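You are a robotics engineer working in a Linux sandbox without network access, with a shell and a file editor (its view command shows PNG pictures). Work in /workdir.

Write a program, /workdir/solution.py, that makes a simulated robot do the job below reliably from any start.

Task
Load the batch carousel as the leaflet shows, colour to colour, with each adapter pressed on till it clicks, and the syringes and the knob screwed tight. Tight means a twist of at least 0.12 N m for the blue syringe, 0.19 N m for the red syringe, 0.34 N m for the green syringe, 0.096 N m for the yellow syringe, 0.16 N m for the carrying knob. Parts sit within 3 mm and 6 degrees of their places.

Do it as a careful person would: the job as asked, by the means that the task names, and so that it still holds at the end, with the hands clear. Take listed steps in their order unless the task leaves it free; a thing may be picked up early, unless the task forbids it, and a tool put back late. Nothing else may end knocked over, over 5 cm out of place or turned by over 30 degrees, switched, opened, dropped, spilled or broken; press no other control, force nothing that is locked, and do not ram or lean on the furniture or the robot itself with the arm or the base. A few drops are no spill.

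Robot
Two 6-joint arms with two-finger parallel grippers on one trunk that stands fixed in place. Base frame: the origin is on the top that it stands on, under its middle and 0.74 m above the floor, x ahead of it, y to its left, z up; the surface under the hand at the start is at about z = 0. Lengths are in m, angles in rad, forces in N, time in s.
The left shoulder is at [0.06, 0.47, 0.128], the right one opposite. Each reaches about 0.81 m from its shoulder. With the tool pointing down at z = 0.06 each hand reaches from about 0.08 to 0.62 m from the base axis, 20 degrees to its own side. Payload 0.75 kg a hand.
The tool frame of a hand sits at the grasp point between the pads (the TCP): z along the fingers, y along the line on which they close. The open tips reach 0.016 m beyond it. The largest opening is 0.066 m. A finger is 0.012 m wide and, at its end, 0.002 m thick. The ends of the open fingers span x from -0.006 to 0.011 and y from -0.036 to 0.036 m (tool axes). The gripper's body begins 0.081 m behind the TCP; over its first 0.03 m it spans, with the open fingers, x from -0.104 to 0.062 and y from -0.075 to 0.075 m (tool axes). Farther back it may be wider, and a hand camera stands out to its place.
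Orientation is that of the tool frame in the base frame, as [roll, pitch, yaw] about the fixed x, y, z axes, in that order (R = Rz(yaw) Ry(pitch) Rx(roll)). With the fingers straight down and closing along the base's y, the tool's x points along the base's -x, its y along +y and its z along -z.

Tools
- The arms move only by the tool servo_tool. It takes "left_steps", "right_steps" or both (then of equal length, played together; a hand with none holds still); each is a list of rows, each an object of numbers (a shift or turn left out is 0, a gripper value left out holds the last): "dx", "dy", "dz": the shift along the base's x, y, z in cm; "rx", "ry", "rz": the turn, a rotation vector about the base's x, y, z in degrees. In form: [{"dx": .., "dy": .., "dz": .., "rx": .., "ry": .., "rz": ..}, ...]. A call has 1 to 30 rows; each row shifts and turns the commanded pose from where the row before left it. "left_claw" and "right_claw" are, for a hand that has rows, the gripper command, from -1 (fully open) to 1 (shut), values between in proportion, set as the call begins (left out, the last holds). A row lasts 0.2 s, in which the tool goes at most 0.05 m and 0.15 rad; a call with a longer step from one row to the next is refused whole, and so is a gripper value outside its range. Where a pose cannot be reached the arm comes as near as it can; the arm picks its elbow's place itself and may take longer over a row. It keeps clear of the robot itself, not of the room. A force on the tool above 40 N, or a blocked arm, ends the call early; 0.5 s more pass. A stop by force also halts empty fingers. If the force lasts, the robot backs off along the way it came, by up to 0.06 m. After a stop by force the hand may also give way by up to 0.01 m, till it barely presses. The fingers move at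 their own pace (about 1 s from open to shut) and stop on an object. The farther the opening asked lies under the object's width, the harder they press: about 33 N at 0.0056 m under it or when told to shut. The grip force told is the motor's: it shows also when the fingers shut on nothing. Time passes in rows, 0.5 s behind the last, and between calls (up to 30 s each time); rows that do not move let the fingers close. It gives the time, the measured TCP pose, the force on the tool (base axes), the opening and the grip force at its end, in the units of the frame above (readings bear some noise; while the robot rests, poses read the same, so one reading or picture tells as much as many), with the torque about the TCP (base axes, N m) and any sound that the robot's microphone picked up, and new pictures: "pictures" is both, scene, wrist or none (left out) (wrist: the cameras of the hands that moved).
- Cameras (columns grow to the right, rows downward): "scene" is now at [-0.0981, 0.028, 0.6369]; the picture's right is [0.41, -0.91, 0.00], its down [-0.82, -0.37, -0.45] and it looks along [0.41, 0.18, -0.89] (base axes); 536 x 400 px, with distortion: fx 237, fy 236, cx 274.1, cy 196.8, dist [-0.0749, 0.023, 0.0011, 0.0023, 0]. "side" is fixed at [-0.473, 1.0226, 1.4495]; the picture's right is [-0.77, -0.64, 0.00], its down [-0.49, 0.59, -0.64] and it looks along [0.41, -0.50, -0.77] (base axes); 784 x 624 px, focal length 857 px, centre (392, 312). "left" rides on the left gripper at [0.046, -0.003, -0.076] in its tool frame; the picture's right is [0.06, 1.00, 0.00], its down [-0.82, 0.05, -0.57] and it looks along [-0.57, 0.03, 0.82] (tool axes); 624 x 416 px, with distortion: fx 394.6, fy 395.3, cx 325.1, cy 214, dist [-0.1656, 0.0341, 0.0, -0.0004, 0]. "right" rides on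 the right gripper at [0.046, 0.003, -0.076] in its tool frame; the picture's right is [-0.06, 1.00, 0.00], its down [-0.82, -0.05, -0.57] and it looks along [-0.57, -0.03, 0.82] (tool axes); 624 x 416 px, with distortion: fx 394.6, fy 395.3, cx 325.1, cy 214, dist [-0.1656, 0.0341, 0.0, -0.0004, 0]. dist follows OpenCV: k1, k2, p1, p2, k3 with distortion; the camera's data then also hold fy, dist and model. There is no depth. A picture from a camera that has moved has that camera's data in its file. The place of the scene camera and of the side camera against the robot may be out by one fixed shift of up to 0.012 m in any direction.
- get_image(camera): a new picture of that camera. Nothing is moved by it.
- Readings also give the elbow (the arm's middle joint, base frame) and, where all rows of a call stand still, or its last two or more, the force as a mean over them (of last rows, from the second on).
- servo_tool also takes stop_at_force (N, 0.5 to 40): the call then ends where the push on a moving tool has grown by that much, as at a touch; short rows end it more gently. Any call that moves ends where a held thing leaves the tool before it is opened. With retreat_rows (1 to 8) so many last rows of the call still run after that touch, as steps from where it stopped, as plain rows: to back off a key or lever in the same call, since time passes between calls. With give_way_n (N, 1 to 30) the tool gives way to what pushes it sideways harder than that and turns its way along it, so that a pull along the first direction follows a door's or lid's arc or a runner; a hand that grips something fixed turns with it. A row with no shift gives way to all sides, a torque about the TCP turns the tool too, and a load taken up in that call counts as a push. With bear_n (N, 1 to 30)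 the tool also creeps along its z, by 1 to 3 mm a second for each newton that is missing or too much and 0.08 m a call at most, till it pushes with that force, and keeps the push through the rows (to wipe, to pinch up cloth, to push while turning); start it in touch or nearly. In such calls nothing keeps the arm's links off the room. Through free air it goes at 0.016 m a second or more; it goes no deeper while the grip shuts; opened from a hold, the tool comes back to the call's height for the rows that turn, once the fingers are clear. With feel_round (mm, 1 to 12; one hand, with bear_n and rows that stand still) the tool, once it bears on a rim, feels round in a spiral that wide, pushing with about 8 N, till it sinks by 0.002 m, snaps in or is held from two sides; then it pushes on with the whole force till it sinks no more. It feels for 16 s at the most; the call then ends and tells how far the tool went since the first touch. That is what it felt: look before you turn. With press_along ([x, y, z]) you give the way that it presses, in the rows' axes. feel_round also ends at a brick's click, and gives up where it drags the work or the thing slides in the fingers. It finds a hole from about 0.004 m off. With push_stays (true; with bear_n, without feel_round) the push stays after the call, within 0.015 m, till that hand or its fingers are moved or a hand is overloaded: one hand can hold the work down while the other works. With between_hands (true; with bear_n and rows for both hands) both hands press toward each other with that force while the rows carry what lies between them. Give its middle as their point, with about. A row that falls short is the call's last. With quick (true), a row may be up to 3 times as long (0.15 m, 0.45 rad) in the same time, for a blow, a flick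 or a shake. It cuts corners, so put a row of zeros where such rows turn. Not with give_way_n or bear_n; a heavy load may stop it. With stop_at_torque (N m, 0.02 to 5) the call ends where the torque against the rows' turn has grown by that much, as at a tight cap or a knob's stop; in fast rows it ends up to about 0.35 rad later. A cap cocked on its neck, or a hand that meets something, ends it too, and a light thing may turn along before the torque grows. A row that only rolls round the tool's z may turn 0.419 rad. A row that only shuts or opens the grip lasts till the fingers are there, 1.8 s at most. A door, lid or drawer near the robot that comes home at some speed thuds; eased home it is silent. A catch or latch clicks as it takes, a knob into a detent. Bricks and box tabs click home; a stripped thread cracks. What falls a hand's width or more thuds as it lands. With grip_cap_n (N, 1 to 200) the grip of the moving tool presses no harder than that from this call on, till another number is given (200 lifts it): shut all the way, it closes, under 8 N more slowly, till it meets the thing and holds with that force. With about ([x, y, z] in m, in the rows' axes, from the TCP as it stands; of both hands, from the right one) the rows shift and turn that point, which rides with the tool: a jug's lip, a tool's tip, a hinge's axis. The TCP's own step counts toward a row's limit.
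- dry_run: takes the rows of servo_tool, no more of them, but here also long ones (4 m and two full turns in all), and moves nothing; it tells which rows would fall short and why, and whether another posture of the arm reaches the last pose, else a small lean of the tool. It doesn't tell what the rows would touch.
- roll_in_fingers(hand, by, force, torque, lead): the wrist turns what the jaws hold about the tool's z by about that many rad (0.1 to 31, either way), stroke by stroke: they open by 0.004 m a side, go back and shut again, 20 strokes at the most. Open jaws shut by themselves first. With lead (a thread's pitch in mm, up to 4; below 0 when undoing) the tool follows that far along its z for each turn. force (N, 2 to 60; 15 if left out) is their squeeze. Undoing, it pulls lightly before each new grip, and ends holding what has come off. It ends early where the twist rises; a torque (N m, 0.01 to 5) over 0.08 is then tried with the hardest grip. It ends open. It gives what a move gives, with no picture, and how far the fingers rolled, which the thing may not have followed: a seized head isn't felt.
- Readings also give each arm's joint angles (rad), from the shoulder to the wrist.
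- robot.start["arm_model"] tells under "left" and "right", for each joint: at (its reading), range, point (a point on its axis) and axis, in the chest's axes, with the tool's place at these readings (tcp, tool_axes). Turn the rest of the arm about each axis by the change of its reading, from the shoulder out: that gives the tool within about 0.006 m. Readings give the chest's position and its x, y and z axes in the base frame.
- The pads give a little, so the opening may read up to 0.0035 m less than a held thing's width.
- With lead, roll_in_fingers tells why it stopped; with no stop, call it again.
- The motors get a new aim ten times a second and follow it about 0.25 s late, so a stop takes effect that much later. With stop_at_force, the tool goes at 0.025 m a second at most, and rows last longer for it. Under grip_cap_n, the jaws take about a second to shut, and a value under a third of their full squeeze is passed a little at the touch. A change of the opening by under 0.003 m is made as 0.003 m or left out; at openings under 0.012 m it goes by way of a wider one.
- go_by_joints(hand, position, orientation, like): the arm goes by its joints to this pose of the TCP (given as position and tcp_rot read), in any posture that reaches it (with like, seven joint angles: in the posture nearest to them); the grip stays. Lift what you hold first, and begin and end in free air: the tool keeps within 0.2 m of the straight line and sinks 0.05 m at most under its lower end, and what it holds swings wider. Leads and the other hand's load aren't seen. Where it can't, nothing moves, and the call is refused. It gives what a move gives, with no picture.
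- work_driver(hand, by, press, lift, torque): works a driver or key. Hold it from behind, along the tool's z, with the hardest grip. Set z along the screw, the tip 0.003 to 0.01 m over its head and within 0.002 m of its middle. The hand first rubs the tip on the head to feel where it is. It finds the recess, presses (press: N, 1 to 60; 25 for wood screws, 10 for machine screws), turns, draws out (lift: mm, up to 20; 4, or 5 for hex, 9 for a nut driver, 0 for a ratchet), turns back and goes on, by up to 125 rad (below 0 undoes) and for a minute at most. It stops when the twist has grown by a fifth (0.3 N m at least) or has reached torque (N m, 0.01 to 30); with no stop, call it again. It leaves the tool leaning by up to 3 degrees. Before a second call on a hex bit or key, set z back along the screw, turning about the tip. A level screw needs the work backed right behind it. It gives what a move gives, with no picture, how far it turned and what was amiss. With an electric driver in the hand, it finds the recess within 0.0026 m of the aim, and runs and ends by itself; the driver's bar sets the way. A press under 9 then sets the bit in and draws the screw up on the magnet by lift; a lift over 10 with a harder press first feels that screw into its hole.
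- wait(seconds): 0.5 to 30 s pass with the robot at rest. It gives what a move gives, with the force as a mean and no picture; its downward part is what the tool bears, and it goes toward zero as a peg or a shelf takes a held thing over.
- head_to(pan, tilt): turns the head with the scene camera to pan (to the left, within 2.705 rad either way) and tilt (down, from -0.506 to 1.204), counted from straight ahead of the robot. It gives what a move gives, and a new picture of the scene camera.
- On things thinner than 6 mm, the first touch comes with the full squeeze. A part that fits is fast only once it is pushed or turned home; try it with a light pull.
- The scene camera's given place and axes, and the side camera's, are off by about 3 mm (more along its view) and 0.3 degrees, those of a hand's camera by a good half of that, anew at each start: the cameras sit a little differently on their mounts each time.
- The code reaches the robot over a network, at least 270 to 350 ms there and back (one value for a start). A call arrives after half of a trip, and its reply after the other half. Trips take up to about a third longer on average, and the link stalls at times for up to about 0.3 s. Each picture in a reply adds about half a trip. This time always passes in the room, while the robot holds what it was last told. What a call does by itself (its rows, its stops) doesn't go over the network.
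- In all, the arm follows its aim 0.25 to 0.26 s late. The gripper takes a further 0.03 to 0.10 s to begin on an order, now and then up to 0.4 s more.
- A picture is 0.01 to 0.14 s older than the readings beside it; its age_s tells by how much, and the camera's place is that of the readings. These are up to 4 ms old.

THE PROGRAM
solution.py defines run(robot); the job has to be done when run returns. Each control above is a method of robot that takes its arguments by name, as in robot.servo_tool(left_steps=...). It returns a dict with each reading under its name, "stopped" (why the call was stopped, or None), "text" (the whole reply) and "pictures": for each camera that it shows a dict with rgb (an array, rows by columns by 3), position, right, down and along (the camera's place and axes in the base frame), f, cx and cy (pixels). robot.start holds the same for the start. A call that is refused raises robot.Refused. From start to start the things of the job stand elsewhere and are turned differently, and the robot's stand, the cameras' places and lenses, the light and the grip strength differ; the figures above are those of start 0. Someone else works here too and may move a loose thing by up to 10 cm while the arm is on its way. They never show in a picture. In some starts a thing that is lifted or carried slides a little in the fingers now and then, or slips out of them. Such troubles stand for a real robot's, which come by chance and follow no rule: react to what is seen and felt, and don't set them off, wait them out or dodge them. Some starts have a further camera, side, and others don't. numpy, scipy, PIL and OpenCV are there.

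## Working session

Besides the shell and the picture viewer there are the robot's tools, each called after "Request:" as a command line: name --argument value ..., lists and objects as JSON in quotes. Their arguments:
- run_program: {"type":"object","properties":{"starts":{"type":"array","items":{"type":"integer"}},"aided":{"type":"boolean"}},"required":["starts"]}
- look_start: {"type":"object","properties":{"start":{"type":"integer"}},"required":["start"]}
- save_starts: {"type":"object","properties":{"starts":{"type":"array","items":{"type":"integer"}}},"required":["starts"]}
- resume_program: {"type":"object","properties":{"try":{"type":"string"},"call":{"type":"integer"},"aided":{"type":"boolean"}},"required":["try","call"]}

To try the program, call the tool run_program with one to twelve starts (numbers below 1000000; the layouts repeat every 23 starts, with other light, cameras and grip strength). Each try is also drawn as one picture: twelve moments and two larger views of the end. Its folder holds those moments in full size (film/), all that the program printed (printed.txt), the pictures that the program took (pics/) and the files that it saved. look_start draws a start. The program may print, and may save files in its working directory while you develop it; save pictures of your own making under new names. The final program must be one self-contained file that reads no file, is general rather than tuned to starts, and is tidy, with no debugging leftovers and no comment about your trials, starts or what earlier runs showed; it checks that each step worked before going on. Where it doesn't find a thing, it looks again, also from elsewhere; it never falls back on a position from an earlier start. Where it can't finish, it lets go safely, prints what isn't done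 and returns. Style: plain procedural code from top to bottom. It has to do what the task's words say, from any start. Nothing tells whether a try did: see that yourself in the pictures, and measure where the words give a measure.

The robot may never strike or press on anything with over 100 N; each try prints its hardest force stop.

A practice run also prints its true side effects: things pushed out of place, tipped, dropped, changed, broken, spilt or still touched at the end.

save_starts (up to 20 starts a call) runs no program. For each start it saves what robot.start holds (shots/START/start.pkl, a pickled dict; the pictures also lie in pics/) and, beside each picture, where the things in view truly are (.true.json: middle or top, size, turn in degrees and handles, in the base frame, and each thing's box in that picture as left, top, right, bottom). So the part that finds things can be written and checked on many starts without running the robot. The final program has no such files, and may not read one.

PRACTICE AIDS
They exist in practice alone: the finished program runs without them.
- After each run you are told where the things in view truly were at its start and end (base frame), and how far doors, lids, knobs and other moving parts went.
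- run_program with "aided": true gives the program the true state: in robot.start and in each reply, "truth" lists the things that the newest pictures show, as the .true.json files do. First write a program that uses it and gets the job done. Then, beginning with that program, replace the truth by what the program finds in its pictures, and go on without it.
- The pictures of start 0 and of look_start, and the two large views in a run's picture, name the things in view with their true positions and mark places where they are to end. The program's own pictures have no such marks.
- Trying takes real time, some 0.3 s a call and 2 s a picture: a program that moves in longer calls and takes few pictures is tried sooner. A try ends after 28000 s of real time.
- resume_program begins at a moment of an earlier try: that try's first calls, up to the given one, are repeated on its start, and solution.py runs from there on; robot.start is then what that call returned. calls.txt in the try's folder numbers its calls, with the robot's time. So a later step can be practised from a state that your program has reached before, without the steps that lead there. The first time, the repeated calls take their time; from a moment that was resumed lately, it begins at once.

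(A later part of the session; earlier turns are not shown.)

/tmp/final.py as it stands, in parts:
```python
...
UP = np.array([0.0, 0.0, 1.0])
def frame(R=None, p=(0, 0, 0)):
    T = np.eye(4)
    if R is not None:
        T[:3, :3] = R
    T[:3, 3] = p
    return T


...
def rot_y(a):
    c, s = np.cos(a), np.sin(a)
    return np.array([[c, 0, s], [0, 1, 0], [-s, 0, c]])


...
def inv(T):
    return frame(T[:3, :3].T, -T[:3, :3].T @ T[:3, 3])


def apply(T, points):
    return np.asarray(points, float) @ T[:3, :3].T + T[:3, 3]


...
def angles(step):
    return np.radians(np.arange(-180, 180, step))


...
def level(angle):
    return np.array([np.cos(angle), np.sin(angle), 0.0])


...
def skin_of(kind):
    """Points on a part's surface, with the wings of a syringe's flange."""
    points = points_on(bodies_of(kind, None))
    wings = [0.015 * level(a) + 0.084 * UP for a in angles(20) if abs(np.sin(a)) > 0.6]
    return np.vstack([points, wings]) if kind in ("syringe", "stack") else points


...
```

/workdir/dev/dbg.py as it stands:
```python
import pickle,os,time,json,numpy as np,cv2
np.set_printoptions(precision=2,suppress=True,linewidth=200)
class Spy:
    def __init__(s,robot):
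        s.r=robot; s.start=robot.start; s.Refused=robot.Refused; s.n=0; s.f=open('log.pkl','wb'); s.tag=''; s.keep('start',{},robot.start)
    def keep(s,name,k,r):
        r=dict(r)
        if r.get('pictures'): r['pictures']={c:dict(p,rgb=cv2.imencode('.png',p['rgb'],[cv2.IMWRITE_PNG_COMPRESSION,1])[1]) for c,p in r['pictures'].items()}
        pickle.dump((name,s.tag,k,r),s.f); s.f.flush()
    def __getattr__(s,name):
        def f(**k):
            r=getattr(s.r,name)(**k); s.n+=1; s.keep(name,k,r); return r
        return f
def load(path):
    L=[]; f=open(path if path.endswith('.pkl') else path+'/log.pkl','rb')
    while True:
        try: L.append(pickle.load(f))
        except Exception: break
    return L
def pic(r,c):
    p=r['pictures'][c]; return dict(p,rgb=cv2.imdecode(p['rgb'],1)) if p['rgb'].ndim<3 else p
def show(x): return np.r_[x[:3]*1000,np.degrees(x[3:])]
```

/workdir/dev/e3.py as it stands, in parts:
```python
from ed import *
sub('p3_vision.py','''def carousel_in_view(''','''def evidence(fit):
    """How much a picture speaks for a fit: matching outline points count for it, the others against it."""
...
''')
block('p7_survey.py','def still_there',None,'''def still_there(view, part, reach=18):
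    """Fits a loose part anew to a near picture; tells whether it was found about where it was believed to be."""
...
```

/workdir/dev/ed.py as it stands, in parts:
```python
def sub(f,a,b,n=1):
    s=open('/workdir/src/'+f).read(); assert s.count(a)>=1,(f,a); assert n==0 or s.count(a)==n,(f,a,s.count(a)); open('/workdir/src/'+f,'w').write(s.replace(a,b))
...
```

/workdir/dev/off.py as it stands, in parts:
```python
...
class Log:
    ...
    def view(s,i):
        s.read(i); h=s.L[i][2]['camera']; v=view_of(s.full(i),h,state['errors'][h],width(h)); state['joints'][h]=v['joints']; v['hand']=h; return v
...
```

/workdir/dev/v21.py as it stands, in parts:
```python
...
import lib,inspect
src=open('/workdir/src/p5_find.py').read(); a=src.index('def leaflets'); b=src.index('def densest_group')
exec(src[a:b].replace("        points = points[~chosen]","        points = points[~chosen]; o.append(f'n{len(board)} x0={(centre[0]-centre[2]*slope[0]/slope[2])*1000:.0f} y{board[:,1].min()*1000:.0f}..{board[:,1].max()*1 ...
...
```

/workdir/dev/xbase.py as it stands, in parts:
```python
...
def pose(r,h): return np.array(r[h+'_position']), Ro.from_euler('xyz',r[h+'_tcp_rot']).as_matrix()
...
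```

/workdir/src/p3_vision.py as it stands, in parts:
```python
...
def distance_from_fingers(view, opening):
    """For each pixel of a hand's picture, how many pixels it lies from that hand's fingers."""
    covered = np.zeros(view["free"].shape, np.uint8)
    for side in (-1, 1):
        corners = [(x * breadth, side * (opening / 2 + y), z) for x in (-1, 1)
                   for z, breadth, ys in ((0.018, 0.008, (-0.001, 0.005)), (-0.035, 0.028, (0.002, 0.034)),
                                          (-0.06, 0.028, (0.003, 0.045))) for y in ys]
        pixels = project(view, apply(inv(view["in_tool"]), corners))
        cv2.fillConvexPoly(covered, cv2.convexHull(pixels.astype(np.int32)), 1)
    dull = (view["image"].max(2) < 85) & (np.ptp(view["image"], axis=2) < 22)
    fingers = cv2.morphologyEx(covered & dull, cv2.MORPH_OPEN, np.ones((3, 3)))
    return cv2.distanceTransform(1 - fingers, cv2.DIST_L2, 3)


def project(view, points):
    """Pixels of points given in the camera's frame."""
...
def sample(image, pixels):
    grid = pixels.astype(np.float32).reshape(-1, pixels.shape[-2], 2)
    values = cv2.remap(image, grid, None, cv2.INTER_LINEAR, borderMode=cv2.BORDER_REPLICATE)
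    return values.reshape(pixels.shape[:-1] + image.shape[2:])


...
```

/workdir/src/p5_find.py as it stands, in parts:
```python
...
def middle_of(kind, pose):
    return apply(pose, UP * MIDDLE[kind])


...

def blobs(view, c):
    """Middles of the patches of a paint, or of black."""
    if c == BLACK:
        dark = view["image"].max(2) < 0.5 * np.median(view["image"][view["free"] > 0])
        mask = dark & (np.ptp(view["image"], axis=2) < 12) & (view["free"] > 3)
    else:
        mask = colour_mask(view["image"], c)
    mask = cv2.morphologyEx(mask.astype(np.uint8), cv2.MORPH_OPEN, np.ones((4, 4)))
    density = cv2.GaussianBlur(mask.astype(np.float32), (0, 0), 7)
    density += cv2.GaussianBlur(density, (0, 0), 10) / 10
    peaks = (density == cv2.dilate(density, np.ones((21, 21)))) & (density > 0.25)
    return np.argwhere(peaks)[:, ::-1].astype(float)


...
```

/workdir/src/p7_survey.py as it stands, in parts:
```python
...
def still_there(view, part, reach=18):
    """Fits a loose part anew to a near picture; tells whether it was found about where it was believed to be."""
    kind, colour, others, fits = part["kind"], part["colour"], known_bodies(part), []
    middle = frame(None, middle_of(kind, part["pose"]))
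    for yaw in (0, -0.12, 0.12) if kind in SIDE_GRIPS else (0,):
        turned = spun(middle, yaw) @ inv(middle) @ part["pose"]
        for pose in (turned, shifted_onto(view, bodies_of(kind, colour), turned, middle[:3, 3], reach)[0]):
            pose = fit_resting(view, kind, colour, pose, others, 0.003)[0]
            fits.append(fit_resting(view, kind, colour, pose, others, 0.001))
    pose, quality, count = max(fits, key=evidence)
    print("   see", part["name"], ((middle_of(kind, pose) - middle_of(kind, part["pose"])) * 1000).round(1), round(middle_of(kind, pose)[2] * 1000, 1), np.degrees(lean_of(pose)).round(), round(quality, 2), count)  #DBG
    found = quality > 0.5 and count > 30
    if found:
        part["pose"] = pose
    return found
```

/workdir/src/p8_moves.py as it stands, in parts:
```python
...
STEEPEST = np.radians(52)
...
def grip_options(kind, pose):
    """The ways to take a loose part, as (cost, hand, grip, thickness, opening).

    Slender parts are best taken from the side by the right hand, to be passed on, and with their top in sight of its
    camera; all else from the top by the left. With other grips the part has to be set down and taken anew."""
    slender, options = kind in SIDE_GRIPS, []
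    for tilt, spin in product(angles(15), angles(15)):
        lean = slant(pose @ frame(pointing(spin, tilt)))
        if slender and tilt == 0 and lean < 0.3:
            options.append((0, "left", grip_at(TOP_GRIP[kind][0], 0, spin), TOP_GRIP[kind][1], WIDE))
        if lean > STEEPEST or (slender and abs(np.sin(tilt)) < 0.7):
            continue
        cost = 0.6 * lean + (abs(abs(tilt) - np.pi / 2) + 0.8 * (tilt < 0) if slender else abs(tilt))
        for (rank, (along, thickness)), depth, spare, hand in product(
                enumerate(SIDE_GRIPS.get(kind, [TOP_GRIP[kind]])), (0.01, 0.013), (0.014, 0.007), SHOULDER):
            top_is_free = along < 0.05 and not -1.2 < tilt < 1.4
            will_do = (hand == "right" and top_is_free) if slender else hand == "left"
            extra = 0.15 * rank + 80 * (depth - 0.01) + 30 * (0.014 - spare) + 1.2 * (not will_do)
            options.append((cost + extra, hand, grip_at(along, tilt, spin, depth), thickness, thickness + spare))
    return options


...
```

```bash
cd /workdir; cat src/p8_moves.py | tail -n +171
```

```text
    for angle in SWINGS:
        swung = pivot @ frame(rot_y(angle)) @ inv(pivot) @ pose
        turn, contrast = best_turn(view, placed(camera @ swung, bodies), len(bodies), 15)
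        tries.append((contrast, moved(swung, view["pose"][:3, :3] @ (apply(turn, point) - point))))
    return [swung for _, swung in sorted(tries, key=lambda t: -t[0])[:4]]


def slid_fit(view, bodies, believed, pivot, others):
    """The best fit of a held part that has swung or slid between the fingers."""
    fits = [fit_pose(view, bodies, start, pivot, [0.004, 0.002, 0.004, 0.008, 0.05, 0.008], others, FAR[1:])
            for start in [believed] + swung_poses(view, bodies, believed, pivot)]
    if max(fits, key=evidence)[1] < 0.5:
        fits += [fit_pose(view, bodies, believed @ frame(None, UP * along), pivot, [0.004] * 3 + [0.06] * 3, others, FAR)
                 for along in np.arange(-0.015, 0.016, 0.005)]
    return max(fits, key=evidence)


def look_at_load(part):
    """Measures how a part really sits in the fingers; gives the picture."""
    hand, bodies, believed = part["hand"], bodies_of(part["kind"], part["colour"]), pose_of(part)
    tag("held " + part["name"])  #DBG
    view = snap(hand)
    pivot, others = tool(hand) @ frame(None, UP * 0.008), known_bodies(part)
    kept = fit_pose(view, bodies, believed, pivot, [0.002] * 3 + [0.008, 0.008, 0.004], others, NEAR)
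    slid = slid_fit(view, bodies, believed, pivot, others) if kept[1] < 0.75 else kept
    has_slid = evidence(slid) > evidence(kept) + 5 + 0.04 * kept[2] and slid[1] * slid[2] > 1.15 * kept[1] * kept[2]
    pose, quality, count = slid if has_slid else kept
    print("   held", show(six(inv(pivot) @ pose @ inv(believed) @ pivot)).round(1), round(kept[1], 2), round(slid[1], 2), count, "width", width(hand), state["robot"].n, kept[2], slid[2])  #DBG
    if quality > 0.45 and count > 30:
        take(hand, part, pose)
    return view


def plan_set_down(part):
    """The pose in which a held part is best put on the table: at a new place that the next hand reaches well."""
    hand, kind, room = part["hand"], part["kind"], surroundings()
    for lean, height in RESTS[kind]:
        rest = resting_pose(kind, UP * height, 0, np.radians(lean))
        rest = min((spun(rest, spin) for spin in angles(5)), key=lambda pose: slant(pose @ part["grip"]))
        if slant(rest @ part["grip"]) < STEEPEST + 0.1:
            break
    taker = "right" if kind in SIDE_GRIPS else "left"
    rest = moved(rest, -(rest @ part["grip"])[:3, 3] * [1, 1, 0])
    options = []
    for spot in np.mgrid[0.1:0.37:0.03, -0.1:0.4:0.03, 0:1].reshape(3, -1).T:
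        cost = 12 * max(length((spot - SHOULDER[taker])[:2]) - 0.48, 0) + length(spot - tool(hand)[:3, 3])
        if room.query(spot + UP * 0.015)[0] > 0.035 and length((spot - middle_of(kind, part["pose"]))[:2]) > 0.06:
            options += [(cost, frame(rot_z(yaw), spot) @ rest) for yaw in angles(30)]
    shape = hand_shape(width(hand) + 0.014, part)

    def surcharge(pose):
        T = pose @ part["grip"]
        return hardship(hand, [T, raised(T, 0.04), backed(T, STAND_OFF)], shape, room, -0.02, 0.03, NOWHERE)

    plan = cheapest(options, surcharge, 5)
    if plan is None:
        raise Trouble(f"no room to put the {part['name']} down")
    return plan[0]


def set_down(part):
    hand, pose = part["hand"], plan_set_down(part)
    print("   set down", (pose[:3, 3] * 1000).round(), np.degrees(lean_of(pose)).round(), round(state["dbg"], 2))  #DBG
    step_aside(other(hand))
    travel_to(hand, raised(pose @ part["grip"], 0.04))
    go_straight(hand, raised(pose @ part["grip"], 0.008), within=0.0015)
    go_straight(hand, raised(pose @ part["grip"], -0.001), speed=0.03)
    part.update(hand=None, pose=pose)
    let_go(hand)


# ---------------------------------------------------------------- both hands on one part

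def plan_meeting(part, grips, opening):
    """A pose in the air for a held part, and one of the grips, with which the other hand reaches it well; or None."""
    holder, taker, room = part["hand"], other(part["hand"]), surroundings()
    random, options = np.random.default_rng(part["failures"]), []
    for _ in range(4000):
        yaw, lean, spin = random.uniform([0.6, 0.2, -np.pi], [2.6, 1.2, np.pi])
        pose = frame(rot_z(yaw) @ rot_y(lean) @ rot_z(spin), random.uniform([0.2, -0.12, 0.13], [0.36, 0.08, 0.24]))
        grip = grips[random.integers(len(grips))]
        q = {holder: joints_for(holder, pose @ part["grip"]), taker: joints_for(taker, pose @ grip)}
        if in_range(q["left"]) and in_range(q["right"]):
            options.append((strain([q["left"]]) + strain([q["right"]]) + 0.08 * (q["left"][5] + np.pi), pose, grip))
    shapes = {holder: hand_shape(width(holder), part), taker: hand_shape(opening)}
    shapes["left"] = all_round(shapes["left"])

    def surcharge(pose, grip):
        held, T = pose @ part["grip"], pose @ grip
        holding = arm_spheres(holder, joints_for(holder, held), hand_shape(width(holder) + 0.014))
        gap = clearance(taker, [joints_for(taker, T)], hand_shape(opening), room, 0, holding)[0]
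        return (hardship(holder, [held, backed(held, STAND_OFF)], shapes[holder], room, 0.03, 0.035, NOWHERE)
                + hardship(taker, [T, backed(T, 0.03), backed(T, STAND_OFF)], shapes[taker], room, 0.03, 0.035, NOWHERE)
                + 3 * max(1 - gap / 0.006, 0))

    return cheapest(options, surcharge, 2.6)


def hold_out(part, grips, opening):
    """Holds a part out in the air, with the other hand standing off one of the grips; gives that grip, or None."""
    holder, taker, plan = part["hand"], other(part["hand"]), plan_meeting(part, grips, opening)
    if plan is None:
        return None
    pose, grip = plan
    print("   meet", (pose[:3, 3] * 1000).round(), np.degrees([heading(pose[:3, 2]), lean_of(pose)]).round(), round(state["dbg"], 2), state["robot"].n)  #DBG
    step_aside(taker)
    set_fingers(taker, OPENING)
    travel_to(holder, pose @ part["grip"])
    go_straight(holder, pose @ part["grip"])
    look_at_load(part)
    travel_to(taker, backed(pose_of(part) @ grip, STAND_OFF))
    return grip


def meet(part, grips, opening):
    """Brings the other hand's open fingers around a held part; gives the part's pose as that hand sees it, or None."""
    holder, taker, grip = part["hand"], other(part["hand"]), hold_out(part, grips, opening)
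    if grip is None:
        return None
    pose = pose_of(part)
    for back in (0.03, 0):
        tag("meet " + part["name"])  #DBG
        before = pose  #DBG
        pose, quality, count = fit_pose(snap(taker), bodies_of(part["kind"], part["colour"]), pose, pose @ grip,
                                        [0.005] * 3 + [0.02] * 3, [], FAR)
        print("   air", show(six(inv(before @ grip) @ pose @ grip)).round(1), round(quality, 2), count)  #DBG
        if quality < 0.35 or count < 30:
            raise Trouble(f"the {taker} hand does not see the {part['name']} in the {holder} hand")
        if not back:
            set_fingers(taker, opening)
        go_straight(taker, backed(pose @ grip, back), speed=0.06, within=0.001 if not back else 0.002)
    return pose


def hand_over(part):
    """Passes a slender part to the other hand: the left takes it from the top, the right from the side."""
    giver, taker, kind = part["hand"], other(part["hand"]), part["kind"]
    along, thickness = TOP_GRIP[kind] if taker == "left" else SIDE_GRIPS[kind][0]
    tilt = 0 if taker == "left" else np.pi / 2
    spins = [-np.pi / 2, np.pi / 2] if thickness == FLANGE else angles(15)
    pose = meet(part, [grip_at(along, tilt, spin) for spin in spins], WIDE)
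    if pose is None:
        return False
    grasp(taker, part, pose, thickness)
    let_go(giver)
    step_aside(giver)
    return True


def measure_foot(stack):
    """A vial may hang askew in its adapter: the right camera tells where its foot is while the left wrist rolls."""
    foot, bodies = UP * (SEAT["vial"] - SEAT["stack"]), bodies_of("stack", stack["colour"])
    lookouts = [backed(looking_at(foot + UP * 0.015, pointing(spin, 1.25), 0.2), -STAND_OFF) for spin in angles(15)]
    if hold_out(stack, lookouts, OPENING) is None:
        raise Trouble(f"no room to look at the {stack['colour']} vial")
    start, equations = aimed("left")[5], list(np.eye(3, 4) / 30)
    for turn in np.linspace(0, -np.sign(start) * np.pi, 4):
        turn_wrist(start + turn)
        tag("foot " + stack["name"])  #DBG
        view, pose = snap("right"), pose_of(stack)
        seen, quality, count = fit_pose(view, bodies[2:], pose, pose, [0.003] * 3 + [0.08, 0.08, 0],
                                        placed(pose, bodies[:2]), FAR)
        across = unit(np.cross(pose[:3, 2], pose[:3, 3] - view["pose"][:3, 3]))
        print("   foot", show(six(inv(pose) @ seen)).round(1), round(across @ (apply(seen, foot) - apply(pose, foot)) * 1000, 1), round(quality, 2), count)  #DBG
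        if quality > 0.55 and count > 30:
            equations.append([*(across @ pose[:3, :2]), 1, across @ (apply(seen, foot) - apply(pose, foot))])
    equations = np.array(equations)
    stack["foot"] = foot + np.linalg.lstsq(equations[:, :3], equations[:, 3], rcond=None)[0] * [1, 1, 0]
    print("   foot at", (stack["foot"] * 1000).round(1))  #DBG
```

```bash
cd /workdir; cat src/p9_job.py
```

```text
# ---------------------------------------------------------------- putting parts in place

HOST = {"vial": "cup", "adapter": "vial", "syringe": "adapter", "stack": "cup"}
WRIST_END = 2.9

# A part that stays this high over its seat stands on the rim. For the others, the click or a lift tells.
RIM = {"knob": 0.0115, "cup": 0.006, "vial": 0.017, "stack": 0.017}

# Where a part's foot is aimed till it enters, in mm along the tool's x and y.
AIMS = [(0, 0), (1.5, 0), (-1.5, 0), (0.7, 1.3), (-0.7, -1.3), (-0.7, 1.3), (0.7, -1.3), (2.8, 0), (-2.8, 0)]


def same_colour(part, *kinds):
    return [mate for mate in state["parts"] if mate["colour"] == part["colour"] and mate["kind"] in kinds]


def bodies_at(part, pose):
    return placed(pose, bodies_of(part["kind"], part["colour"]))


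def height_over_seat(part):
    return (inv(seat_of(part)) @ pose_of(part))[2, 3]


def seating_pose(part, wrist):
    """The tool pose that has a held part in place, with the last joint at about that angle."""
    T = seat_of(part) @ part["grip"]
    for _ in range(3):
        turn = rot_z(wrap(joints_for("left", T)[5] - wrist))
        T = seat_of(part) @ frame(turn) @ inv(seat_of(part)) @ T
    return T


def held_straight(part):
    """Whether a part lies along the tool's z, so that rolling the wrist turns it on the spot."""
    pose = inv(part["grip"])
    return slant(pose) < 0.07 and length(apply(pose, [[0, 0, 0], UP * TOP_GRIP[part["kind"]][0]])[:, :2]).max() < 0.004


def plan_seat(part):
    """The angle of the last joint with which the left hand best puts its load in place, or None."""
    kind, room = part["kind"], surroundings()
    if kind in SIDE_GRIPS and not held_straight(part):
        return None
    if kind in ("knob", "syringe"):
        return -np.pi / 2 if kind == "knob" else -WRIST_END
    if slant(inv(part["grip"])) > np.radians(35):
        return None
    shape = hand_shape(width("left") + 0.014)

    def surcharge(wrist):
        T = seating_pose(part, wrist)
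        poses = [T, raised(T, ENTRY[kind] + 0.03), backed(T, STAND_OFF)]
        outward = unit(seat_of(part)[:2, 3] - state["carousel"][:2, 3])
        return hardship("left", poses, shape, room, 0, 0.012, NOWHERE) + 0.1 * (1 - T[:2, 0] @ outward)

    plan = cheapest([(0, wrist) for wrist in np.arange(-2.6, 2.7, 0.2)], surcharge, 1.5 + 0.4 * part["failures"])
    return plan and plan[0]


def change_hands(part):
    """Passes a slender part on where its grip allows that; else sets the part down, to be taken anew."""
    from_top = slant(inv(part["grip"])) < 0.6
    if not (part["kind"] in SIDE_GRIPS and from_top == (part["hand"] == "left") and hand_over(part)):
        set_down(part)


def fetch(part):
    """Gets a part into the left hand so that it can be put in place."""
    for _ in range(7):
        if not part["hand"]:
            pick_up(part)
        look_at_load(part)
        if part["hand"] == "left" and plan_seat(part) is not None:
            return
        change_hands(part)
    raise Trouble(f"the {part['name']} could not be gripped as needed")


def follow_carousel(view):
    """Fits the carousel anew to a picture; tells whether it was found about where it stood."""
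    carousel, spread = state["carousel"], [0.003, 0.003, 0, 0, 0, 0.05]
    bodies = CAROUSEL + [body for part in state["parts"] if part["seated"]
                         for body in bodies_at(part, inv(carousel) @ seat_of(part))]
    held = [body for part in state["parts"] if part["hand"] for body in bodies_at(part, pose_of(part))]
    fits = [fit_pose(view, bodies, carousel, carousel, spread, held, FAR[1:], len(CAROUSEL))]
    if fits[0][1] < 0.62:
        shifted = shifted_onto(view, bodies, carousel, carousel[:3, 3] + UP * 0.024, 60)[0]
        fits.append(fit_pose(view, bodies, shifted, shifted, spread, held, FAR, len(CAROUSEL)))
    pose, quality, count = max(fits, key=lambda fit: fit[1])
    print("   carousel", show(six(inv(carousel) @ pose))[[0, 1, 5]].round(1), [float(round(fit[1], 2)) for fit in fits], count)  #DBG
    if quality > 0.5 and count > 100:
        state["carousel"] = pose
    return quality > 0.5


def expect_carousel(view):
    """Follows the carousel in a picture; where it is gone, notes that it has to be looked for."""
    state["carousel lost"] = not follow_carousel(view)
    if state["carousel lost"]:
        raise Trouble("the carousel is not where it stood")


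def mouth(view, part):
    """The middle of what takes a part. That has some play in its own place, so it is measured in a picture."""
    seat = seat_of(part)
    for host in same_colour(part, HOST.get(part["kind"])):
        pose, quality, count = fit_pose(view, bodies_of(host["kind"], host["colour"]), seat_of(host), seat,
                                        [0.0005, 0.0005, 0.001, 0, 0, 0], known_bodies(host), NEAR)
        print("   host", show(six(inv(seat_of(host)) @ pose))[:3].round(1), round(quality, 2), count)  #DBG
        if quality > 0.6 and count > 30:
            return seat[:3, 3] + pose[:3, 3] - seat_of(host)[:3, 3]
    return seat[:3, 3]


def enter(part):
    """Carries a part over its place and lowers it till it is felt to go in."""
    wrist, entry = plan_seat(part), ENTRY[part["kind"]]
    if wrist is None:
        raise Trouble(f"the {part['name']} cannot be put in place as it is held")
    step_aside("right")
    travel_to("left", raised(seating_pose(part, wrist), entry + 0.03))
    for aim in AIMS:
        view = look_at_load(part)
        expect_carousel(view)
        if plan_seat(part) is None:
            raise Trouble(f"the {part['name']} has slid in the fingers")
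        T, foot = seating_pose(part, wrist), apply(inv(part["grip"]), part["foot"])
        over = moved(T, (mouth(view, part) - apply(T, foot) + T[:3, :2] @ aim / 1000) * [1, 1, 0])
        go_straight("left", raised(over, entry + 0.005), within=0.0008, tip=foot)
        go_straight("left", raised(tool("left"), entry - 0.006 - height_over_seat(part)), speed=0.03)
        print("   entered", ((apply(inv(seat_of(part)) @ tool("left"), foot) - part["foot"] * UP) * 1000).round(1), state["reading"]["left_contact_force"], aim)  #DBG
        if height_over_seat(part) < RIM.get(part["kind"], np.inf):
            return
        go_straight("left", raised(tool("left"), 0.03), speed=0.05)
    raise Trouble(f"the {part['name']} stands on the rim")


def sink_to(part, height):
    """Moves a part that has entered its place to be upright at that height over its seat."""
    go_straight("left", raised(seating_pose(part, joints("left")[5]), height), speed=0.03)
    print("   lowered", (inv(seat_of(part)) @ pose_of(part))[:3, 3].round(4) * 1000, np.degrees(lean_of(pose_of(part))).round(1), state["reading"]["left_contact_force"], state["heard"], state["robot"].n)  #DBG


def line_up(part):
    """Brings a part that bears on its place upright over it, at the height that it has."""
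    for _ in range(3):
        height = height_over_seat(part)
        if off_by("left", raised(seating_pose(part, joints("left")[5]), height)) < 0.0016:
            break
        sink_to(part, height)


def sits_right(view, part):
    """Whether a picture shows a part in its place; where it shows the part askew, that pose is noted."""
    follow_carousel(view)
    kind, colour, seat, others = part["kind"], part["colour"], seat_of(part), known_bodies(part)
    near = fit_pose(view, bodies_of(kind, colour), seat, seat, [0.002] * 3 + [0.02, 0.02, 0], others, NEAR)
    askew = fit_pose(view, bodies_of(kind, colour), seat, seat, [0.005] * 3 + [0.12, 0.12, 0], others, FAR)
    possible = askew[2] > 30 and askew[0][2, 3] > seat[2, 3] - 0.0045
    pose, quality, count = askew if possible and askew[1] > near[1] + 0.1 else near
    miss = six(inv(seat) @ pose)
    print("   seated", part["name"], show(miss).round(1), round(near[1], 2), round(askew[1], 2), count, round(share_painted(view, kind, colour, pose, others), 2))  #DBG
    if not (quality > 0.6 if count >= 30 else share_painted(view, kind, colour, pose, others) > 0.8):
        return False
    part["pose"] = pose
    return length(miss[:2]) < 0.0035 and abs(miss[2]) < 0.0045 and lean_of(pose) < 0.075


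def confirm(part):
    """Looks at a part's place from several sides; unless it is seen to sit right, it counts as loose."""
    seen = any(sits_right(view, part) for view in look_at(middle_of(part["kind"], seat_of(part)), 3, ["left"]))
    part["seated"] = seen or part["kind"] == "knob"
    if not seen:
        raise Trouble(f"the {part['name']} is not seen in its place")


def leave_in_place(part):
    """Lines a part up in its place, lets go and looks whether it sits right."""
    look_at_load(part)
    if height_over_seat(part) > 0.0035:
        raise Trouble(f"the {part['name']} did not go home")
    line_up(part)
    part.update(hand=None, seated=True, pose=seat_of(part))
    let_go("left")
    set_fingers("left", OPENING)
    tag("seated " + part["name"])  #DBG
    if not sits_right(snap("left"), part):
        confirm(part)


# ---------------------------------------------------------------- screwing

TIGHT = {"blue": 0.12, "red": 0.19, "green": 0.34, "yellow": 0.096, None: 0.16}
WRIST_FRICTION = 0.055


def twist():
    """The torque with which the left wrist's motor screws, as a mean of some readings."""
    torques = [ask("wait", seconds=0.5)["left_ft_torque"] for _ in range(2)]
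    return -np.mean(torques, axis=0) @ told_pose("left")[:3, 2]


def knob_grip(knob):
    """The tool pose that is centred on the knob on its stud, with the wrist wound back."""
    T = raised(seat_of(knob), 0.003) @ grip_at(TOP_GRIP["knob"][0], 0, 0)
    return spun(T, -WRIST_END - joints_for("left", T)[5])


def new_stroke_on_knob(knob):
    """Lets go of the knob, winds the wrist back and grips again. Off centre, the hand would drag the carousel."""
    set_fingers("left", WIDE + 0.008)
    turn_wrist(-WRIST_END)
    tag("stroke")  #DBG
    expect_carousel(snap("left"))
    go_straight("left", knob_grip(knob), speed=0.05, within=0.0008)
    if not closes_on("left", TOP_GRIP["knob"][1]):
        lose(knob)
        raise Trouble("the knob is not on its stud")
    go_straight("left", raised(tool("left"), -0.0025), speed=0.03)
    print("   stroke", state["reading"]["left_contact_force"], width("left"))  #DBG


def new_stroke_on_syringe(stack):
    """While the right hand holds the adapter, the left lets go, winds back by half a turn and grips again."""
    pose = pose_of(stack)
    take("right", stack, pose)
    set_fingers("left", WIDE)
    turn_wrist(joints("left")[5] - np.pi)
    grasp("left", stack, pose, FLANGE)


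def screw_tight(part, new_stroke):
    """Screws a part on till it bottoms, and then in small steps till the twist is well over what is asked."""
    for _ in range(10):
        if turn_wrist(WRIST_END, 0.07, stop_at_torque=0.08):
            break
        new_stroke(part)
    else:
        raise Trouble(f"the {part['name']} does not get tight")
    print("   bottomed", _, np.degrees(joints("left")[5]).round(), state["robot"].n)  #DBG
    if joints("left")[5] > WRIST_END - 0.8:
        new_stroke(part)
    needed, twists = TIGHT[part["colour"]] + WRIST_FRICTION, [0.0]
    while twists[-1] < 1.2 * needed + 0.065 and len(twists) < 28:
        turn_wrist(aimed("left")[5] + 0.028, 0.015)
        twists.append(twist())
    print("   twists", np.round(twists, 2).tolist(), width("left"), width("right"), state["heard"], state["robot"].n)  #DBG
    if max(twists) < needed + 0.04:
        raise Trouble(f"the {part['name']} slips before it is tight")
    part["fast"] = True


def start_thread(part):
    """Screws a syringe nearly home on its adapter and lifts it; the adapter and the vial have to come along."""
    enter(part)
    sink_to(part, height_over_seat(part) - 0.005)
    line_up(part)
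    turn_wrist(WRIST_END, 0.1)
    print("   threaded", (inv(seat_of(part)) @ pose_of(part))[:3, 3].round(4) * 1000, state["reading"]["left_contact_force"], state["robot"].n)  #DBG
    below = same_colour(part, "vial", "adapter")
    state["parts"] = [kept for kept in state["parts"] if not any(kept is joined for joined in below)]
    part["kind"] = "stack"
    T = seating_pose(part, joints("left")[5])
    go_straight("left", raised(T, 0.004), speed=0.03, within=0.0015)
    go_straight("left", raised(T, ENTRY["stack"] + 0.025), speed=0.04)
    tag("lifted " + part["name"])  #DBG
    view, bodies = snap("left"), bodies_of("stack", part["colour"])
    along, behind = (fit_pose(view, bodies[1:], pose, pose, [0.001] * 3 + [0.01] * 3,
                              placed(pose_of(part), bodies[:1]) + known_bodies(part), NEAR)[1]
                     for pose in (pose_of(part), seat_of(part)))
    print("   lifted", round(along, 2), round(behind, 2))  #DBG
    if behind > max(along, 0.62):
        part["kind"] = "syringe"
        state["parts"] += below
        raise Trouble(f"the {part['name']}'s thread did not catch")


def tighten_in_the_air(stack):
    """A vial would turn in its cup, so the right hand holds the adapter while the left tightens the syringe."""
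    skirt, depth = SEAT["adapter"] - SEAT["syringe"] + 0.007, (0.007, 0.008, 0.005, -0.003)[stack["failures"] % 4]
    grips = [grip_at(skirt, np.pi / 2, spin, depth) for spin in angles(15)]
    if meet(stack, grips, 0.05) is None or not closes_on("right", TOP_GRIP["adapter"][1]):
        raise Trouble(f"the right hand did not get hold of the {stack['colour']} adapter")
    screw_tight(stack, new_stroke_on_syringe)
    let_go("right")


# ---------------------------------------------------------------- the job

MOST_FAILURES = 9


def load_knob(knob):
    if knob["seated"]:
        set_fingers("left", OPENING)
        travel_to("left", raised(knob_grip(knob), STAND_OFF))
    else:
        fetch(knob)
        enter(knob)
        sink_to(knob, 0.004)
        knob.update(hand=None, seated=True)
    new_stroke_on_knob(knob)
    screw_tight(knob, new_stroke_on_knob)
    let_go("left")
    confirm(knob)


def load_cup_or_vial(part):
    fetch(part)
    enter(part)
    sink_to(part, -0.002)
    leave_in_place(part)


def load_adapter(adapter):
    fetch(adapter)
    state["heard"] = ""
    enter(adapter)
    sink_to(adapter, max(height_over_seat(adapter) - 0.009, -0.001))
    for _ in range(5):
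        if state["heard"] or adapter["fast"]:
            break
        line_up(adapter)
        go_straight("left", raised(tool("left"), -0.003), speed=0.03)
        print("   press", round(height_over_seat(adapter) * 1000, 1), state["reading"]["left_contact_force"], state["heard"])  #DBG
    if not (state["heard"] or adapter["fast"]):
        raise Trouble(f"the {adapter['name']} did not click")
    adapter["fast"] = True
    leave_in_place(adapter)


def load_syringe(part):
    fetch(part)
    if part["kind"] == "syringe":
        start_thread(part)
    if not part["fast"]:
        tighten_in_the_air(part)
        fetch(part)
    measure_foot(part)
    enter(part)
    sink_to(part, -0.003)
    leave_in_place(part)


STEPS = {"knob": load_knob, "cup": load_cup_or_vial, "vial": load_cup_or_vial, "adapter": load_adapter,
         "syringe": load_syringe}


def get_clear(hand):
    """Brings a hand out of close quarters: an empty one lets go and backs off, a loaded one rises."""
    part = load_of(hand)
    if clearance(hand, [joints(hand)], hand_shape(width(hand), part), surroundings(), 0.01)[0] > 0.02:
        return
    if part:
        go_straight(hand, raised(tool(hand), 0.04), speed=0.05)
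    else:
        let_go(hand, 0.05)


def find_carousel_again():
    for hand in SHOULDER:
        step_aside(hand)
    state["carousel"] = next(carousel_from_head(), state["carousel"])
    state["carousel lost"] = False


def attempt(action, *arguments):
    """Does something that may not work out; tells whether it did."""
    try:
        action(*arguments)
    except Trouble as trouble:
        print(trouble)
        state["troubles"].append(f'{state["robot"].n} {trouble}')  #DBG
        return False
    return True


def recover():
    """After a failed step: notes what has been dropped, and brings both hands into free air."""
    ask("wait", seconds=1.0)
    for part in state["parts"]:
        if part["hand"] and width(part["hand"]) < part["width"] - 0.006:
            lose(part)
    for hand in sorted(SHOULDER, key=lambda hand: load_of(hand) is not None):
        attempt(get_clear, hand)
    if state["carousel lost"]:
        attempt(find_carousel_again)


def last_near_its_seat(part):
    place = part["last seen"] if pose_of(part) is None else middle_of(part["kind"], pose_of(part))
    return place is not None and length((place - seat_of(part)[:3, 3])[:2]) < 0.04


def try_part(step, part):
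    """One try at a part. After a failure it may be in place all the same; after several it gets a fresh grip."""
    if not part["hand"]:
        if (part["fast"] or step in ("cup", "vial")) and last_near_its_seat(part) and attempt(confirm, part):
            return
    elif part["failures"] % 2 == 0 and not (step == "adapter" and part["fast"]):
        if part["failures"] % 4 == 0:
            set_down(part)
        else:
            change_hands(part)
    STEPS[step](part)


def do_step(step):
    """Loads all parts of one step of the leaflet, the far places first; one that fails gets more tries."""
    earlier = list(STEPS)[:list(STEPS).index(step)]
    queue = [part for part in state["parts"] if part["name"].endswith(step) and not part["done"]
             and part["failures"] < MOST_FAILURES and all(mate["done"] for mate in same_colour(part, *earlier))]
    queue.sort(key=lambda part: -length(seat_of(part)[:3, 3] - SHOULDER["left"]))
    while queue:
        part = queue.pop(0)
        print(part["name"], state["robot"].n, round(state["reading"]["time"]))  #DBG
        keep()  #DBG
        part["done"] = attempt(try_part, step, part)
        if part["done"]:
            continue
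        recover()
        part["failures"] += 1
        if part["failures"] < MOST_FAILURES:
            queue.insert(0 if part["hand"] or part["kind"] == "stack" else len(queue), part)
        elif part["hand"]:
            set_down(part)


def look_over():
    """Checks that the knob and the stacks still sit right; one that does not is no longer done."""
    doubtful = [part for part in state["parts"] if part["done"] and part["kind"] in ("knob", "stack")]
    for view in look_at(state["carousel"][:3, 3] + UP * 0.1, 2, ["left"]):
        doubtful = [part for part in doubtful if not sits_right(view, part)]
    for part in doubtful:
        part["done"] = attempt(confirm, part)


def get_ready():
    """Calibrates both hands on the carousel and finds the parts."""
    for hand in ("right", "left"):
        T = told_pose(hand)
        state["aim"][hand] = frame(swing(T[:3, 2], -UP) @ T[:3, :3], T[:3, 3])
        follow(hand, joint_line(joints(hand), aside(hand)))
    for pose in carousel_from_head():
        state["carousel"] = pose
        if calibrate("left") and calibrate("right"):
            break
    else:
        raise Trouble("the carousel is nowhere to be seen")
    survey()
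    print("missing", [p["name"] for p in state["parts"] if p["pose"] is None], "sockets", len(state["sockets"]))  #DBG


def load_carousel():
    for _ in range(3):
        for step in STEPS:
            do_step(step)
        look_over()
        if all(part["done"] or part["failures"] >= MOST_FAILURES for part in state["parts"]):
            break


def put_away(hand):
    """Sets down what a hand still holds, and takes the open hand aside."""
    if load_of(hand):
        set_down(load_of(hand))
    step_aside(hand)
    set_fingers(hand, OPENING)


def run(robot):
    state.update({"robot": robot, "heard": "", "aim": {}, "mounts": {hand: [] for hand in SHOULDER},
                  "errors": {hand: np.zeros(15) for hand in SHOULDER}, "carousel": frame(), "carousel lost": False,
                  "sockets": [], "upright": np.zeros((0, 3)),
                  "parts": [new_part("knob")] + [new_part(kind, colour) for kind in list(STEPS)[1:] for colour in COLOURS]})
    note_readings(robot.start)
    if attempt(get_ready) and not attempt(load_carousel):
        recover()
    for hand in SHOULDER:
        attempt(put_away, hand)
    left_over = [part["name"] for part in state["parts"] if not part["done"]]
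    print("Not done: " + ", ".join(left_over) if left_over else "The carousel is loaded.")
```

```bash
cd /workdir/dev; cat v26.py; cat off.py; cat ed.py; ls ../runs | tail -40; df -h /workdir | tail -1
```

```text
from off import *
import re
def hollow(view,pose):
    top=middle_of('cup',pose)*[1,1,0]+UP*(apply(pose,skin_of('cup'))[:,2].max())
    rim,hole=(project(view,apply(inv(view['pose']),[top+r*level(a) for a in angles(15)])) for r in (0.019,0.013))
    ok=(sample(view['free'],rim)>3)&(sample(view['free'],hole)>3)
    a,b=(sample(view['image'],p).sum(1) for p in (rim,hole))
    return np.abs(np.log(b/a))[ok].mean(),np.median(np.log(a/b)[ok]),ok.sum()
R={}
for d in sorted(glob.glob('/workdir/runs/03[789]_start*')):
    L=Log(d)
    for i in L.shots(60,520,' cup'):
        t=L[i][1]
        if not t.startswith(('over','near')): continue
        L.at(i); v=L.view(i); p=named(t[5:])
        if p['pose'] is None or p['seated'] or p['hand']: continue
        pose,q,c=fit_resting(v,'cup',p['colour'],p['pose'],[],0.001); pose,q,c=fit_resting(v,'cup',p['colour'],pose,[],0.001)
        if q>0.6: R.setdefault(t,[]).append(hollow(v,pose))
for k,v in sorted(R.items()): v=np.array(v); print(k,len(v),np.percentile(v[:,0],[0,10,50]).round(3),np.percentile(v[:,1],[0,10,50]).round(3),v[:,2].min())
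from lib import *
class Log:
    """lazy log: pictures are read on demand"""
    def __init__(s,d):
        s.d=d if '/' in d else '/workdir/runs/'+d; s.f=open(s.d+'/log.pkl','rb'); s.pos=[]; s.L=[]
        while True:
            p=s.f.tell()
            try: n,t,k,r=pickle.load(s.f)
            except Exception: break
            s.pos.append(p); r=dict(r); r['pictures']={c:None for c in (r.get('pictures') or {})}; s.L.append((n,t,k,r))
    def full(s,i): s.f.seek(s.pos[i]); return pickle.load(s.f)[3]
    def __getitem__(s,i): return s.L[i]
    def __len__(s): return len(s.L)
    def at(s,i):
        ns=[int(f.split('_')[-1][:-4]) for f in glob.glob(s.d+'/state_*.pkl')]; n=max([x for x in ns if x<=i] or [min(ns)])
        state.update(pickle.load(open(f'{s.d}/state_{n}.pkl','rb')))
        state['mount']={h:small(np.mean(state['mounts'][h],axis=0)) for h in SHOULDER}; s.read(i)
    def read(s,i): note_readings(next(s.L[j][3] for j in range(i,-1,-1) if 'left_tcp_rot' in s.L[j][3]))
    def view(s,i):
        s.read(i); h=s.L[i][2]['camera']; v=view_of(s.full(i),h,state['errors'][h],width(h)); state['joints'][h]=v['joints']; v['hand']=h; return v
    def shots(s,a,b,t=''): return [i for i in range(a,min(b,len(s))) if s.L[i][0]=='get_image' and t in s.L[i][1]]
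def crop(im,view,point,size,sc):
    c=(project(view,apply(inv(view['pose']),point))*sc).astype(int); im=np.pad(im,((size,size),(size,size),(0,0))); c=np.clip(c,0,[im.shape[1]-2*size,im.shape[0]-2*size])
    return im[c[1]+size//2:c[1]+size//2+size,c[0]+size//2:c[0]+size//2+size].copy()
def label(im,t): cv2.putText(im,t,(3,14),0,0.5,(0,255,255),1); return im
def sheet(ims,cols,f='/workdir/v/a.png'):
    while len(ims)%cols: ims.append(ims[0]*0)
    cv2.imwrite(f,np.vstack([np.hstack(ims[r:r+cols]) for r in range(0,len(ims),cols)]))
def cases(d,t,pick=lambda i,tag:True):
    L=Log(d); B=pickle.load(open(L.d+'/before.pkl','rb')); L.at(70)
    for i,(tg,S) in sorted(B.items()):
        if tg.startswith(t) and L[i][1]==tg and pick(i,tg):
            state.update(S); state['mount']={h:small(np.mean(state['mounts'][h],axis=0)) for h in SHOULDER}
            yield i,tg,L.view(i)
def sub(f,a,b,n=1):
    s=open('/workdir/src/'+f).read(); assert s.count(a)>=1,(f,a); assert n==0 or s.count(a)==n,(f,a,s.count(a)); open('/workdir/src/'+f,'w').write(s.replace(a,b))
def block(f,start,end,new):
    s=open('/workdir/src/'+f).read(); i=s.index(start); j=s.index(end,i+1) if end else len(s); open('/workdir/src/'+f,'w').write(s[:i]+new+s[j:])
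036_start60
036_start62
036_start64
036_start65
037_start71
037_start73
037_start75
037_start78
037_start79
037_start80
037_start82
037_start84
037_start86
037_start89
037_start90
037_start91
038_start100
038_start104
038_start105
038_start106
038_start108
038_start111
038_start113
038_start92
038_start93
038_start95
038_start97
038_start99
039_start117
039_start118
039_start119
039_start121
039_start124
039_start125
039_start126
039_start130
039_start132
039_start133
039_start135
039_start137
/dev/vda        252G   11G   71G  13% /
```

```bash
cd /workdir/runs; grep -n "cup" 039_start133/printed.txt | head -60; cat ../dev/lib.py
```

```text
11:left over ['green cup', 'green vial', 'green adapter', 'green syringe', 'blue syringe'] cpu 212 MB 182 troubles ['229 the green cup has moved', '318 the left hand did not get hold of the green cup', '328 the green cup is not seen in its place', '485 the green cup could not be gripped as needed', '613 the green cup could not be gripped as needed', '733 the green cup could not be gripped as needed', '860 the green cup could not be gripped as needed', '982 the green cup could not be gripped as needed', '1106 the green cup could not be gripped as needed', '1231 the green cup could not be gripped as needed']
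import sys,glob; sys.path.insert(0,'/workdir/dev')
from dbg import *
import builtins,traceback
for _f in sorted(glob.glob('/workdir/src/p[1-9]*.py')): exec(compile(open(_f).read(),_f,'exec'))
job_run=run; del run
def mounts(L):
    state.setdefault('heard',''); note_readings(L[0][3]); state['mount']={h:inv(told_pose(h))@make_view(pic(L[0][3],h))['pose'] for h in SHOULDER}
def view_of(r,h,errors=None,opening=.066):
    v=make_view(pic(r,h))
    if h=='scene': return v
    errors=np.zeros(15) if errors is None else errors
    v['mount']=state['mount'][h]; v['joints']=backward(h,v['pose']@inv(v['mount']))
    v['pose']=camera_pose(h,v,errors); v['in_tool']=small(errors[9:])@v['mount']; v['free']=distance_from_fingers(v,opening)
    return v
def draw(view,bodies,use=None,sc=2,im=None,col=(255,0,255)):
    if im is None: im=cv2.resize(np.clip(view['image'],0,255).astype(np.uint8)[:,:,::-1],None,fx=sc,fy=sc,interpolation=cv2.INTER_CUBIC).copy()
    if bodies:
        for p in edges(view,bodies,use or len(bodies))['pixels']:
            cv2.circle(im,(int(((p[0]+.5)*sc-.5)*16),int(((p[1]+.5)*sc-.5)*16)),12,col,-1,cv2.LINE_AA,4)
    return im
def tag(t):
    if 'robot' in state: state['robot'].tag=t
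def keep(): pickle.dump({k:v for k,v in state.items() if k not in('robot','log')},open(f'state_{state["robot"].n}.pkl','wb'))
def resume(robot,p):
    state.update(pickle.load(open('/workdir/runs/'+p+'.pkl','rb'))); state['robot']=Spy(robot); state['robot'].n=int(p.split('_')[-1]); state['troubles']=[]
def named(n): return next(p for p in state['parts'] if p['name']==n)
def print(*a,**k):
    if isinstance(state.get('robot'),Spy): 
        with open('dbg.txt','a') as f: builtins.print(*a,**k,file=f)
    else: builtins.print(*a,**k)
def summary():
    builtins.print('left over',[p['name'] for p in state['parts'] if not p['done']],'cpu',round(time.process_time()),'MB',__import__('resource').getrusage(0).ru_maxrss//1024,'troubles',[t[:70] for t in state['troubles']])
_attempt=attempt
def attempt(*a):
    if len(state["troubles"])>state.get("most",16): raise KeyError("too many troubles")
    return _attempt(*a)
_ask=ask
def ask(c,**k):
    if state['reading'].get('time',0)>state.get('longest',3400): raise KeyError('too long')
    return _ask(c,**k)
def whole(robot):
    state['troubles']=[]
    try: job_run(Spy(robot))
    except Exception: builtins.print(traceback.format_exc()[-500:])
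    summary()
def rest(robot,p):
    resume(robot,p)
    try:
        load_carousel()
        for h in SHOULDER: attempt(put_away,h)
    except Exception: builtins.print(traceback.format_exc()[-500:])
    summary()
```

```bash
cd /workdir; rm -rf old/src_f; cp -r src old/src_f; cd dev; cat > e1.py <<'EOF'
from ed import *
sub('p3_vision.py','''    """For each pixel of a hand's picture, how many pixels it lies from that hand's fingers."""''',
'''    """For each pixel of a hand's picture, how many pixels it lies from that hand's fingers; 0 on the border."""''')
sub('p3_vision.py','''    return cv2.distanceTransform(1 - fingers, cv2.DIST_L2, 3)
''','''    return np.pad(cv2.distanceTransform(1 - fingers, cv2.DIST_L2, 3)[1:-1, 1:-1], 1)
''')
sub('p5_find.py','''def blobs(view, c):''','''def way_up(view, pose):
    """A standing cup has the same outline either way up; gives its pose by whether its top is hollow or even."""
    foot = middle_of("cup", pose) * [1, 1, 0] + UP * apply(pose, skin_of("cup"))[:, 2].min()
    rim, hole = (project(view, apply(inv(view["pose"]), [foot + 0.024 * UP + radius * level(a) for a in angles(15)]))
                 for radius in (0.019, 0.013))
    free = (sample(view["free"], rim) > 3) & (sample(view["free"], hole) > 3)
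    shade = np.abs(np.log((sample(view["image"], rim).sum(1) + 5) / (sample(view["image"], hole).sum(1) + 5)))
    if free.sum() < 8:
        return pose
    return frame(None, foot) if shade[free].mean() > 0.15 else frame(rot_y(np.pi), foot + 0.024 * UP)


def blobs(view, c):''')
sub('p7_survey.py','''    found = quality > 0.5 and count > 30
    if found:
        part["pose"] = pose
''','''    found = quality > (0.5 if count > 30 else 0.85) and count > 18
    if found:
        part["pose"] = way_up(view, pose) if kind == "cup" and abs(pose[2, 2]) > 0.99 else pose
''')
sub('p8_moves.py','''        cost = 0.6 * lean + (abs(abs(tilt) - np.pi / 2) + 0.8 * (tilt < 0) if slender else abs(tilt))
''','''        if slender:
            cost = 0.6 * lean + abs(abs(tilt) - np.pi / 2) + 0.8 * (tilt < 0)
        else:
            cost = 0.6 * lean + abs(tilt) + 1.5 * (abs(tilt) > np.pi / 2 + STEEPEST)
''')
EOF
python3 e1.py; cd ../runs; for r in 117 126 121 118; do echo == $r; grep -n -B7 -A6 -E "has moved|does not see|did not get|left the|stopped" 039_start$r/dbg.txt | cut -c1-190 | head -44; done
```

```text
== 117
317-   held [-0.2 -0.3 -0.2 -0.5  0.  -0. ] 0.85 0.85 216 width 0.0155 790 216 216
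318-   carousel [ 0.2 -0.3 -0.1] [0.99] 304
319-   seated blue syringe [ 0.3 -1.6  3.  -0.7 -0.3 -0. ] 0.79 0.8 155 0.83
320-green syringe 794 1915
321-   see green syringe [-0.4 -0.7  0.6] 9.8 89.0 1.0 136
322-   pick right cost 0.83 slant 1.0 open 31 799
323-   see green syringe [-2.4  3.1  0. ] 9.8 89.0 0.0 181
324:the green syringe has moved
325-red syringe 805 1937
326-   detour right 3 0.1 [40. 54.]
327-   see red syringe [-1.2  0.3  2.4] 11.7 89.0 0.81 236
328-   pick right cost 0.98 slant 15.0 open 31 809
329-   see red syringe [ 0.4 -0.3  0.6] 12.3 90.0 0.8 303
330-   held [-0.1  1.3 -0.3 -0.   0.1  0.5] 0.63 0.63 278 width 0.0152 818 278 279
== 126
258-   held [ 0.8  1.1 -0.8  0.   0.4  0.6] 0.67 0.68 287 width 0.0155 623 287 286
259-   set down [190.  30.   9.] 90.0 0.39
260-   detour left 3 0.79 [35. 80.]
261-   detour left 3 0.19 [46. 34.]
262-   see red syringe [-4.1 -2.5  0.7] 10.2 90.0 0.82 262
263-   pick right cost 0.24 slant 0.0 open 31 636
264-   see red syringe [2.1 0.3 0. ] 10.2 90.0 0.0 323
265:the red syringe has moved
266-yellow syringe 642 1526
267-   see yellow syringe [-2.  -0.8  3.6] 13.1 95.0 0.82 265
268-   pick right cost 0.17 slant 5.0 open 31 645
269-   see yellow syringe [-0.5  0.3  0.6] 13.7 96.0 0.79 321
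270-   held [-0.8  2.3  0.6 -0.  -0.1 -0.2] 0.72 0.74 315 width 0.0153 655 315 315
271-   meet [263. -24. 227.] [145.  45.] 0.28 655
== 121
304-   see red syringe [0.7 1.  0.1] 9.0 89.0 0.84 256
305-   pick right cost 0.18 slant 1.0 open 31 788
306-   see red syringe [0.3 0.2 0.9] 10.0 89.0 0.83 329
307-   held [ 0.4 -0.6 -0.2  0.  -0.1 -0.4] 0.72 0.73 312 width 0.0156 797 312 313
308-   meet [263. -24. 227.] [145.  45.] 0.3 797
309-   held [-0.1 -0.3 -0.4  0.   0.2 -0.1] 0.63 0.63 300 width 0.0156 800 300 300
310-   air [-3.  -1.4  3.8 -1.6 -0.3 -0. ] 0.25 158
311:the left hand does not see the red syringe in the right hand
312-red syringe 803 1860
313-   held [-0.5 -0.3  0.1  0.  -0.1  0. ] 0.63 0.64 300 width 0.0156 804 300 301
314-   meet [341. -25. 210.] [91. 54.] 0.28 804
315-   held [-0.6 -0.7  1.2  0.  -0.1  0. ] 0.59 0.6 315 width 0.0156 808 315 315
316-   air [ 0.2 -1.1 -5.5  0.6 -1.1 -0. ] 0.49 144
317-   air [ 0.3 -0.3  0.4 -0.3  0.3  0. ] 0.53 216
== 118
6-   pick left cost 1.52 slant 8.0 open 32 69
7-   see knob [ 0.3  0.1 -0.1] 12.5 82.0 0.82 319
8-   held [-0.7 -0.1  0.4  0.   0.   0.1] 0.68 0.78 238 width 0.0168 77 238 237
9-   set down [130.  20.   9.] 84.0 0.25
10-   see knob [ 4.1  0.4 -0.8] 13.9 82.0 0.82 238
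11-   pick right cost 0.53 slant 8.0 open 32 87
12-   see knob [0.3 1.5 2.1] 16.0 83.0 0.73 322
13:the right arm was stopped: stopped in row 7 (right hand): the held thing left the tool; the commanded pose is now the measured one
14-knob 96 230
15-   carousel [ 0.  0. -0.] [0.0, 0.0] 0
16-   seated knob [ 0.  0.  0.  0.  0. -0.] 0.0 0.0 0 0.0
17-   found knob [141.  21.  14.] 83.0 0.83
18-   see knob [ 0.1 -1.   0.9] 15.0 84.0 0.77 202
19-   pick right cost 1.22 slant 6.0 open 32 105
```

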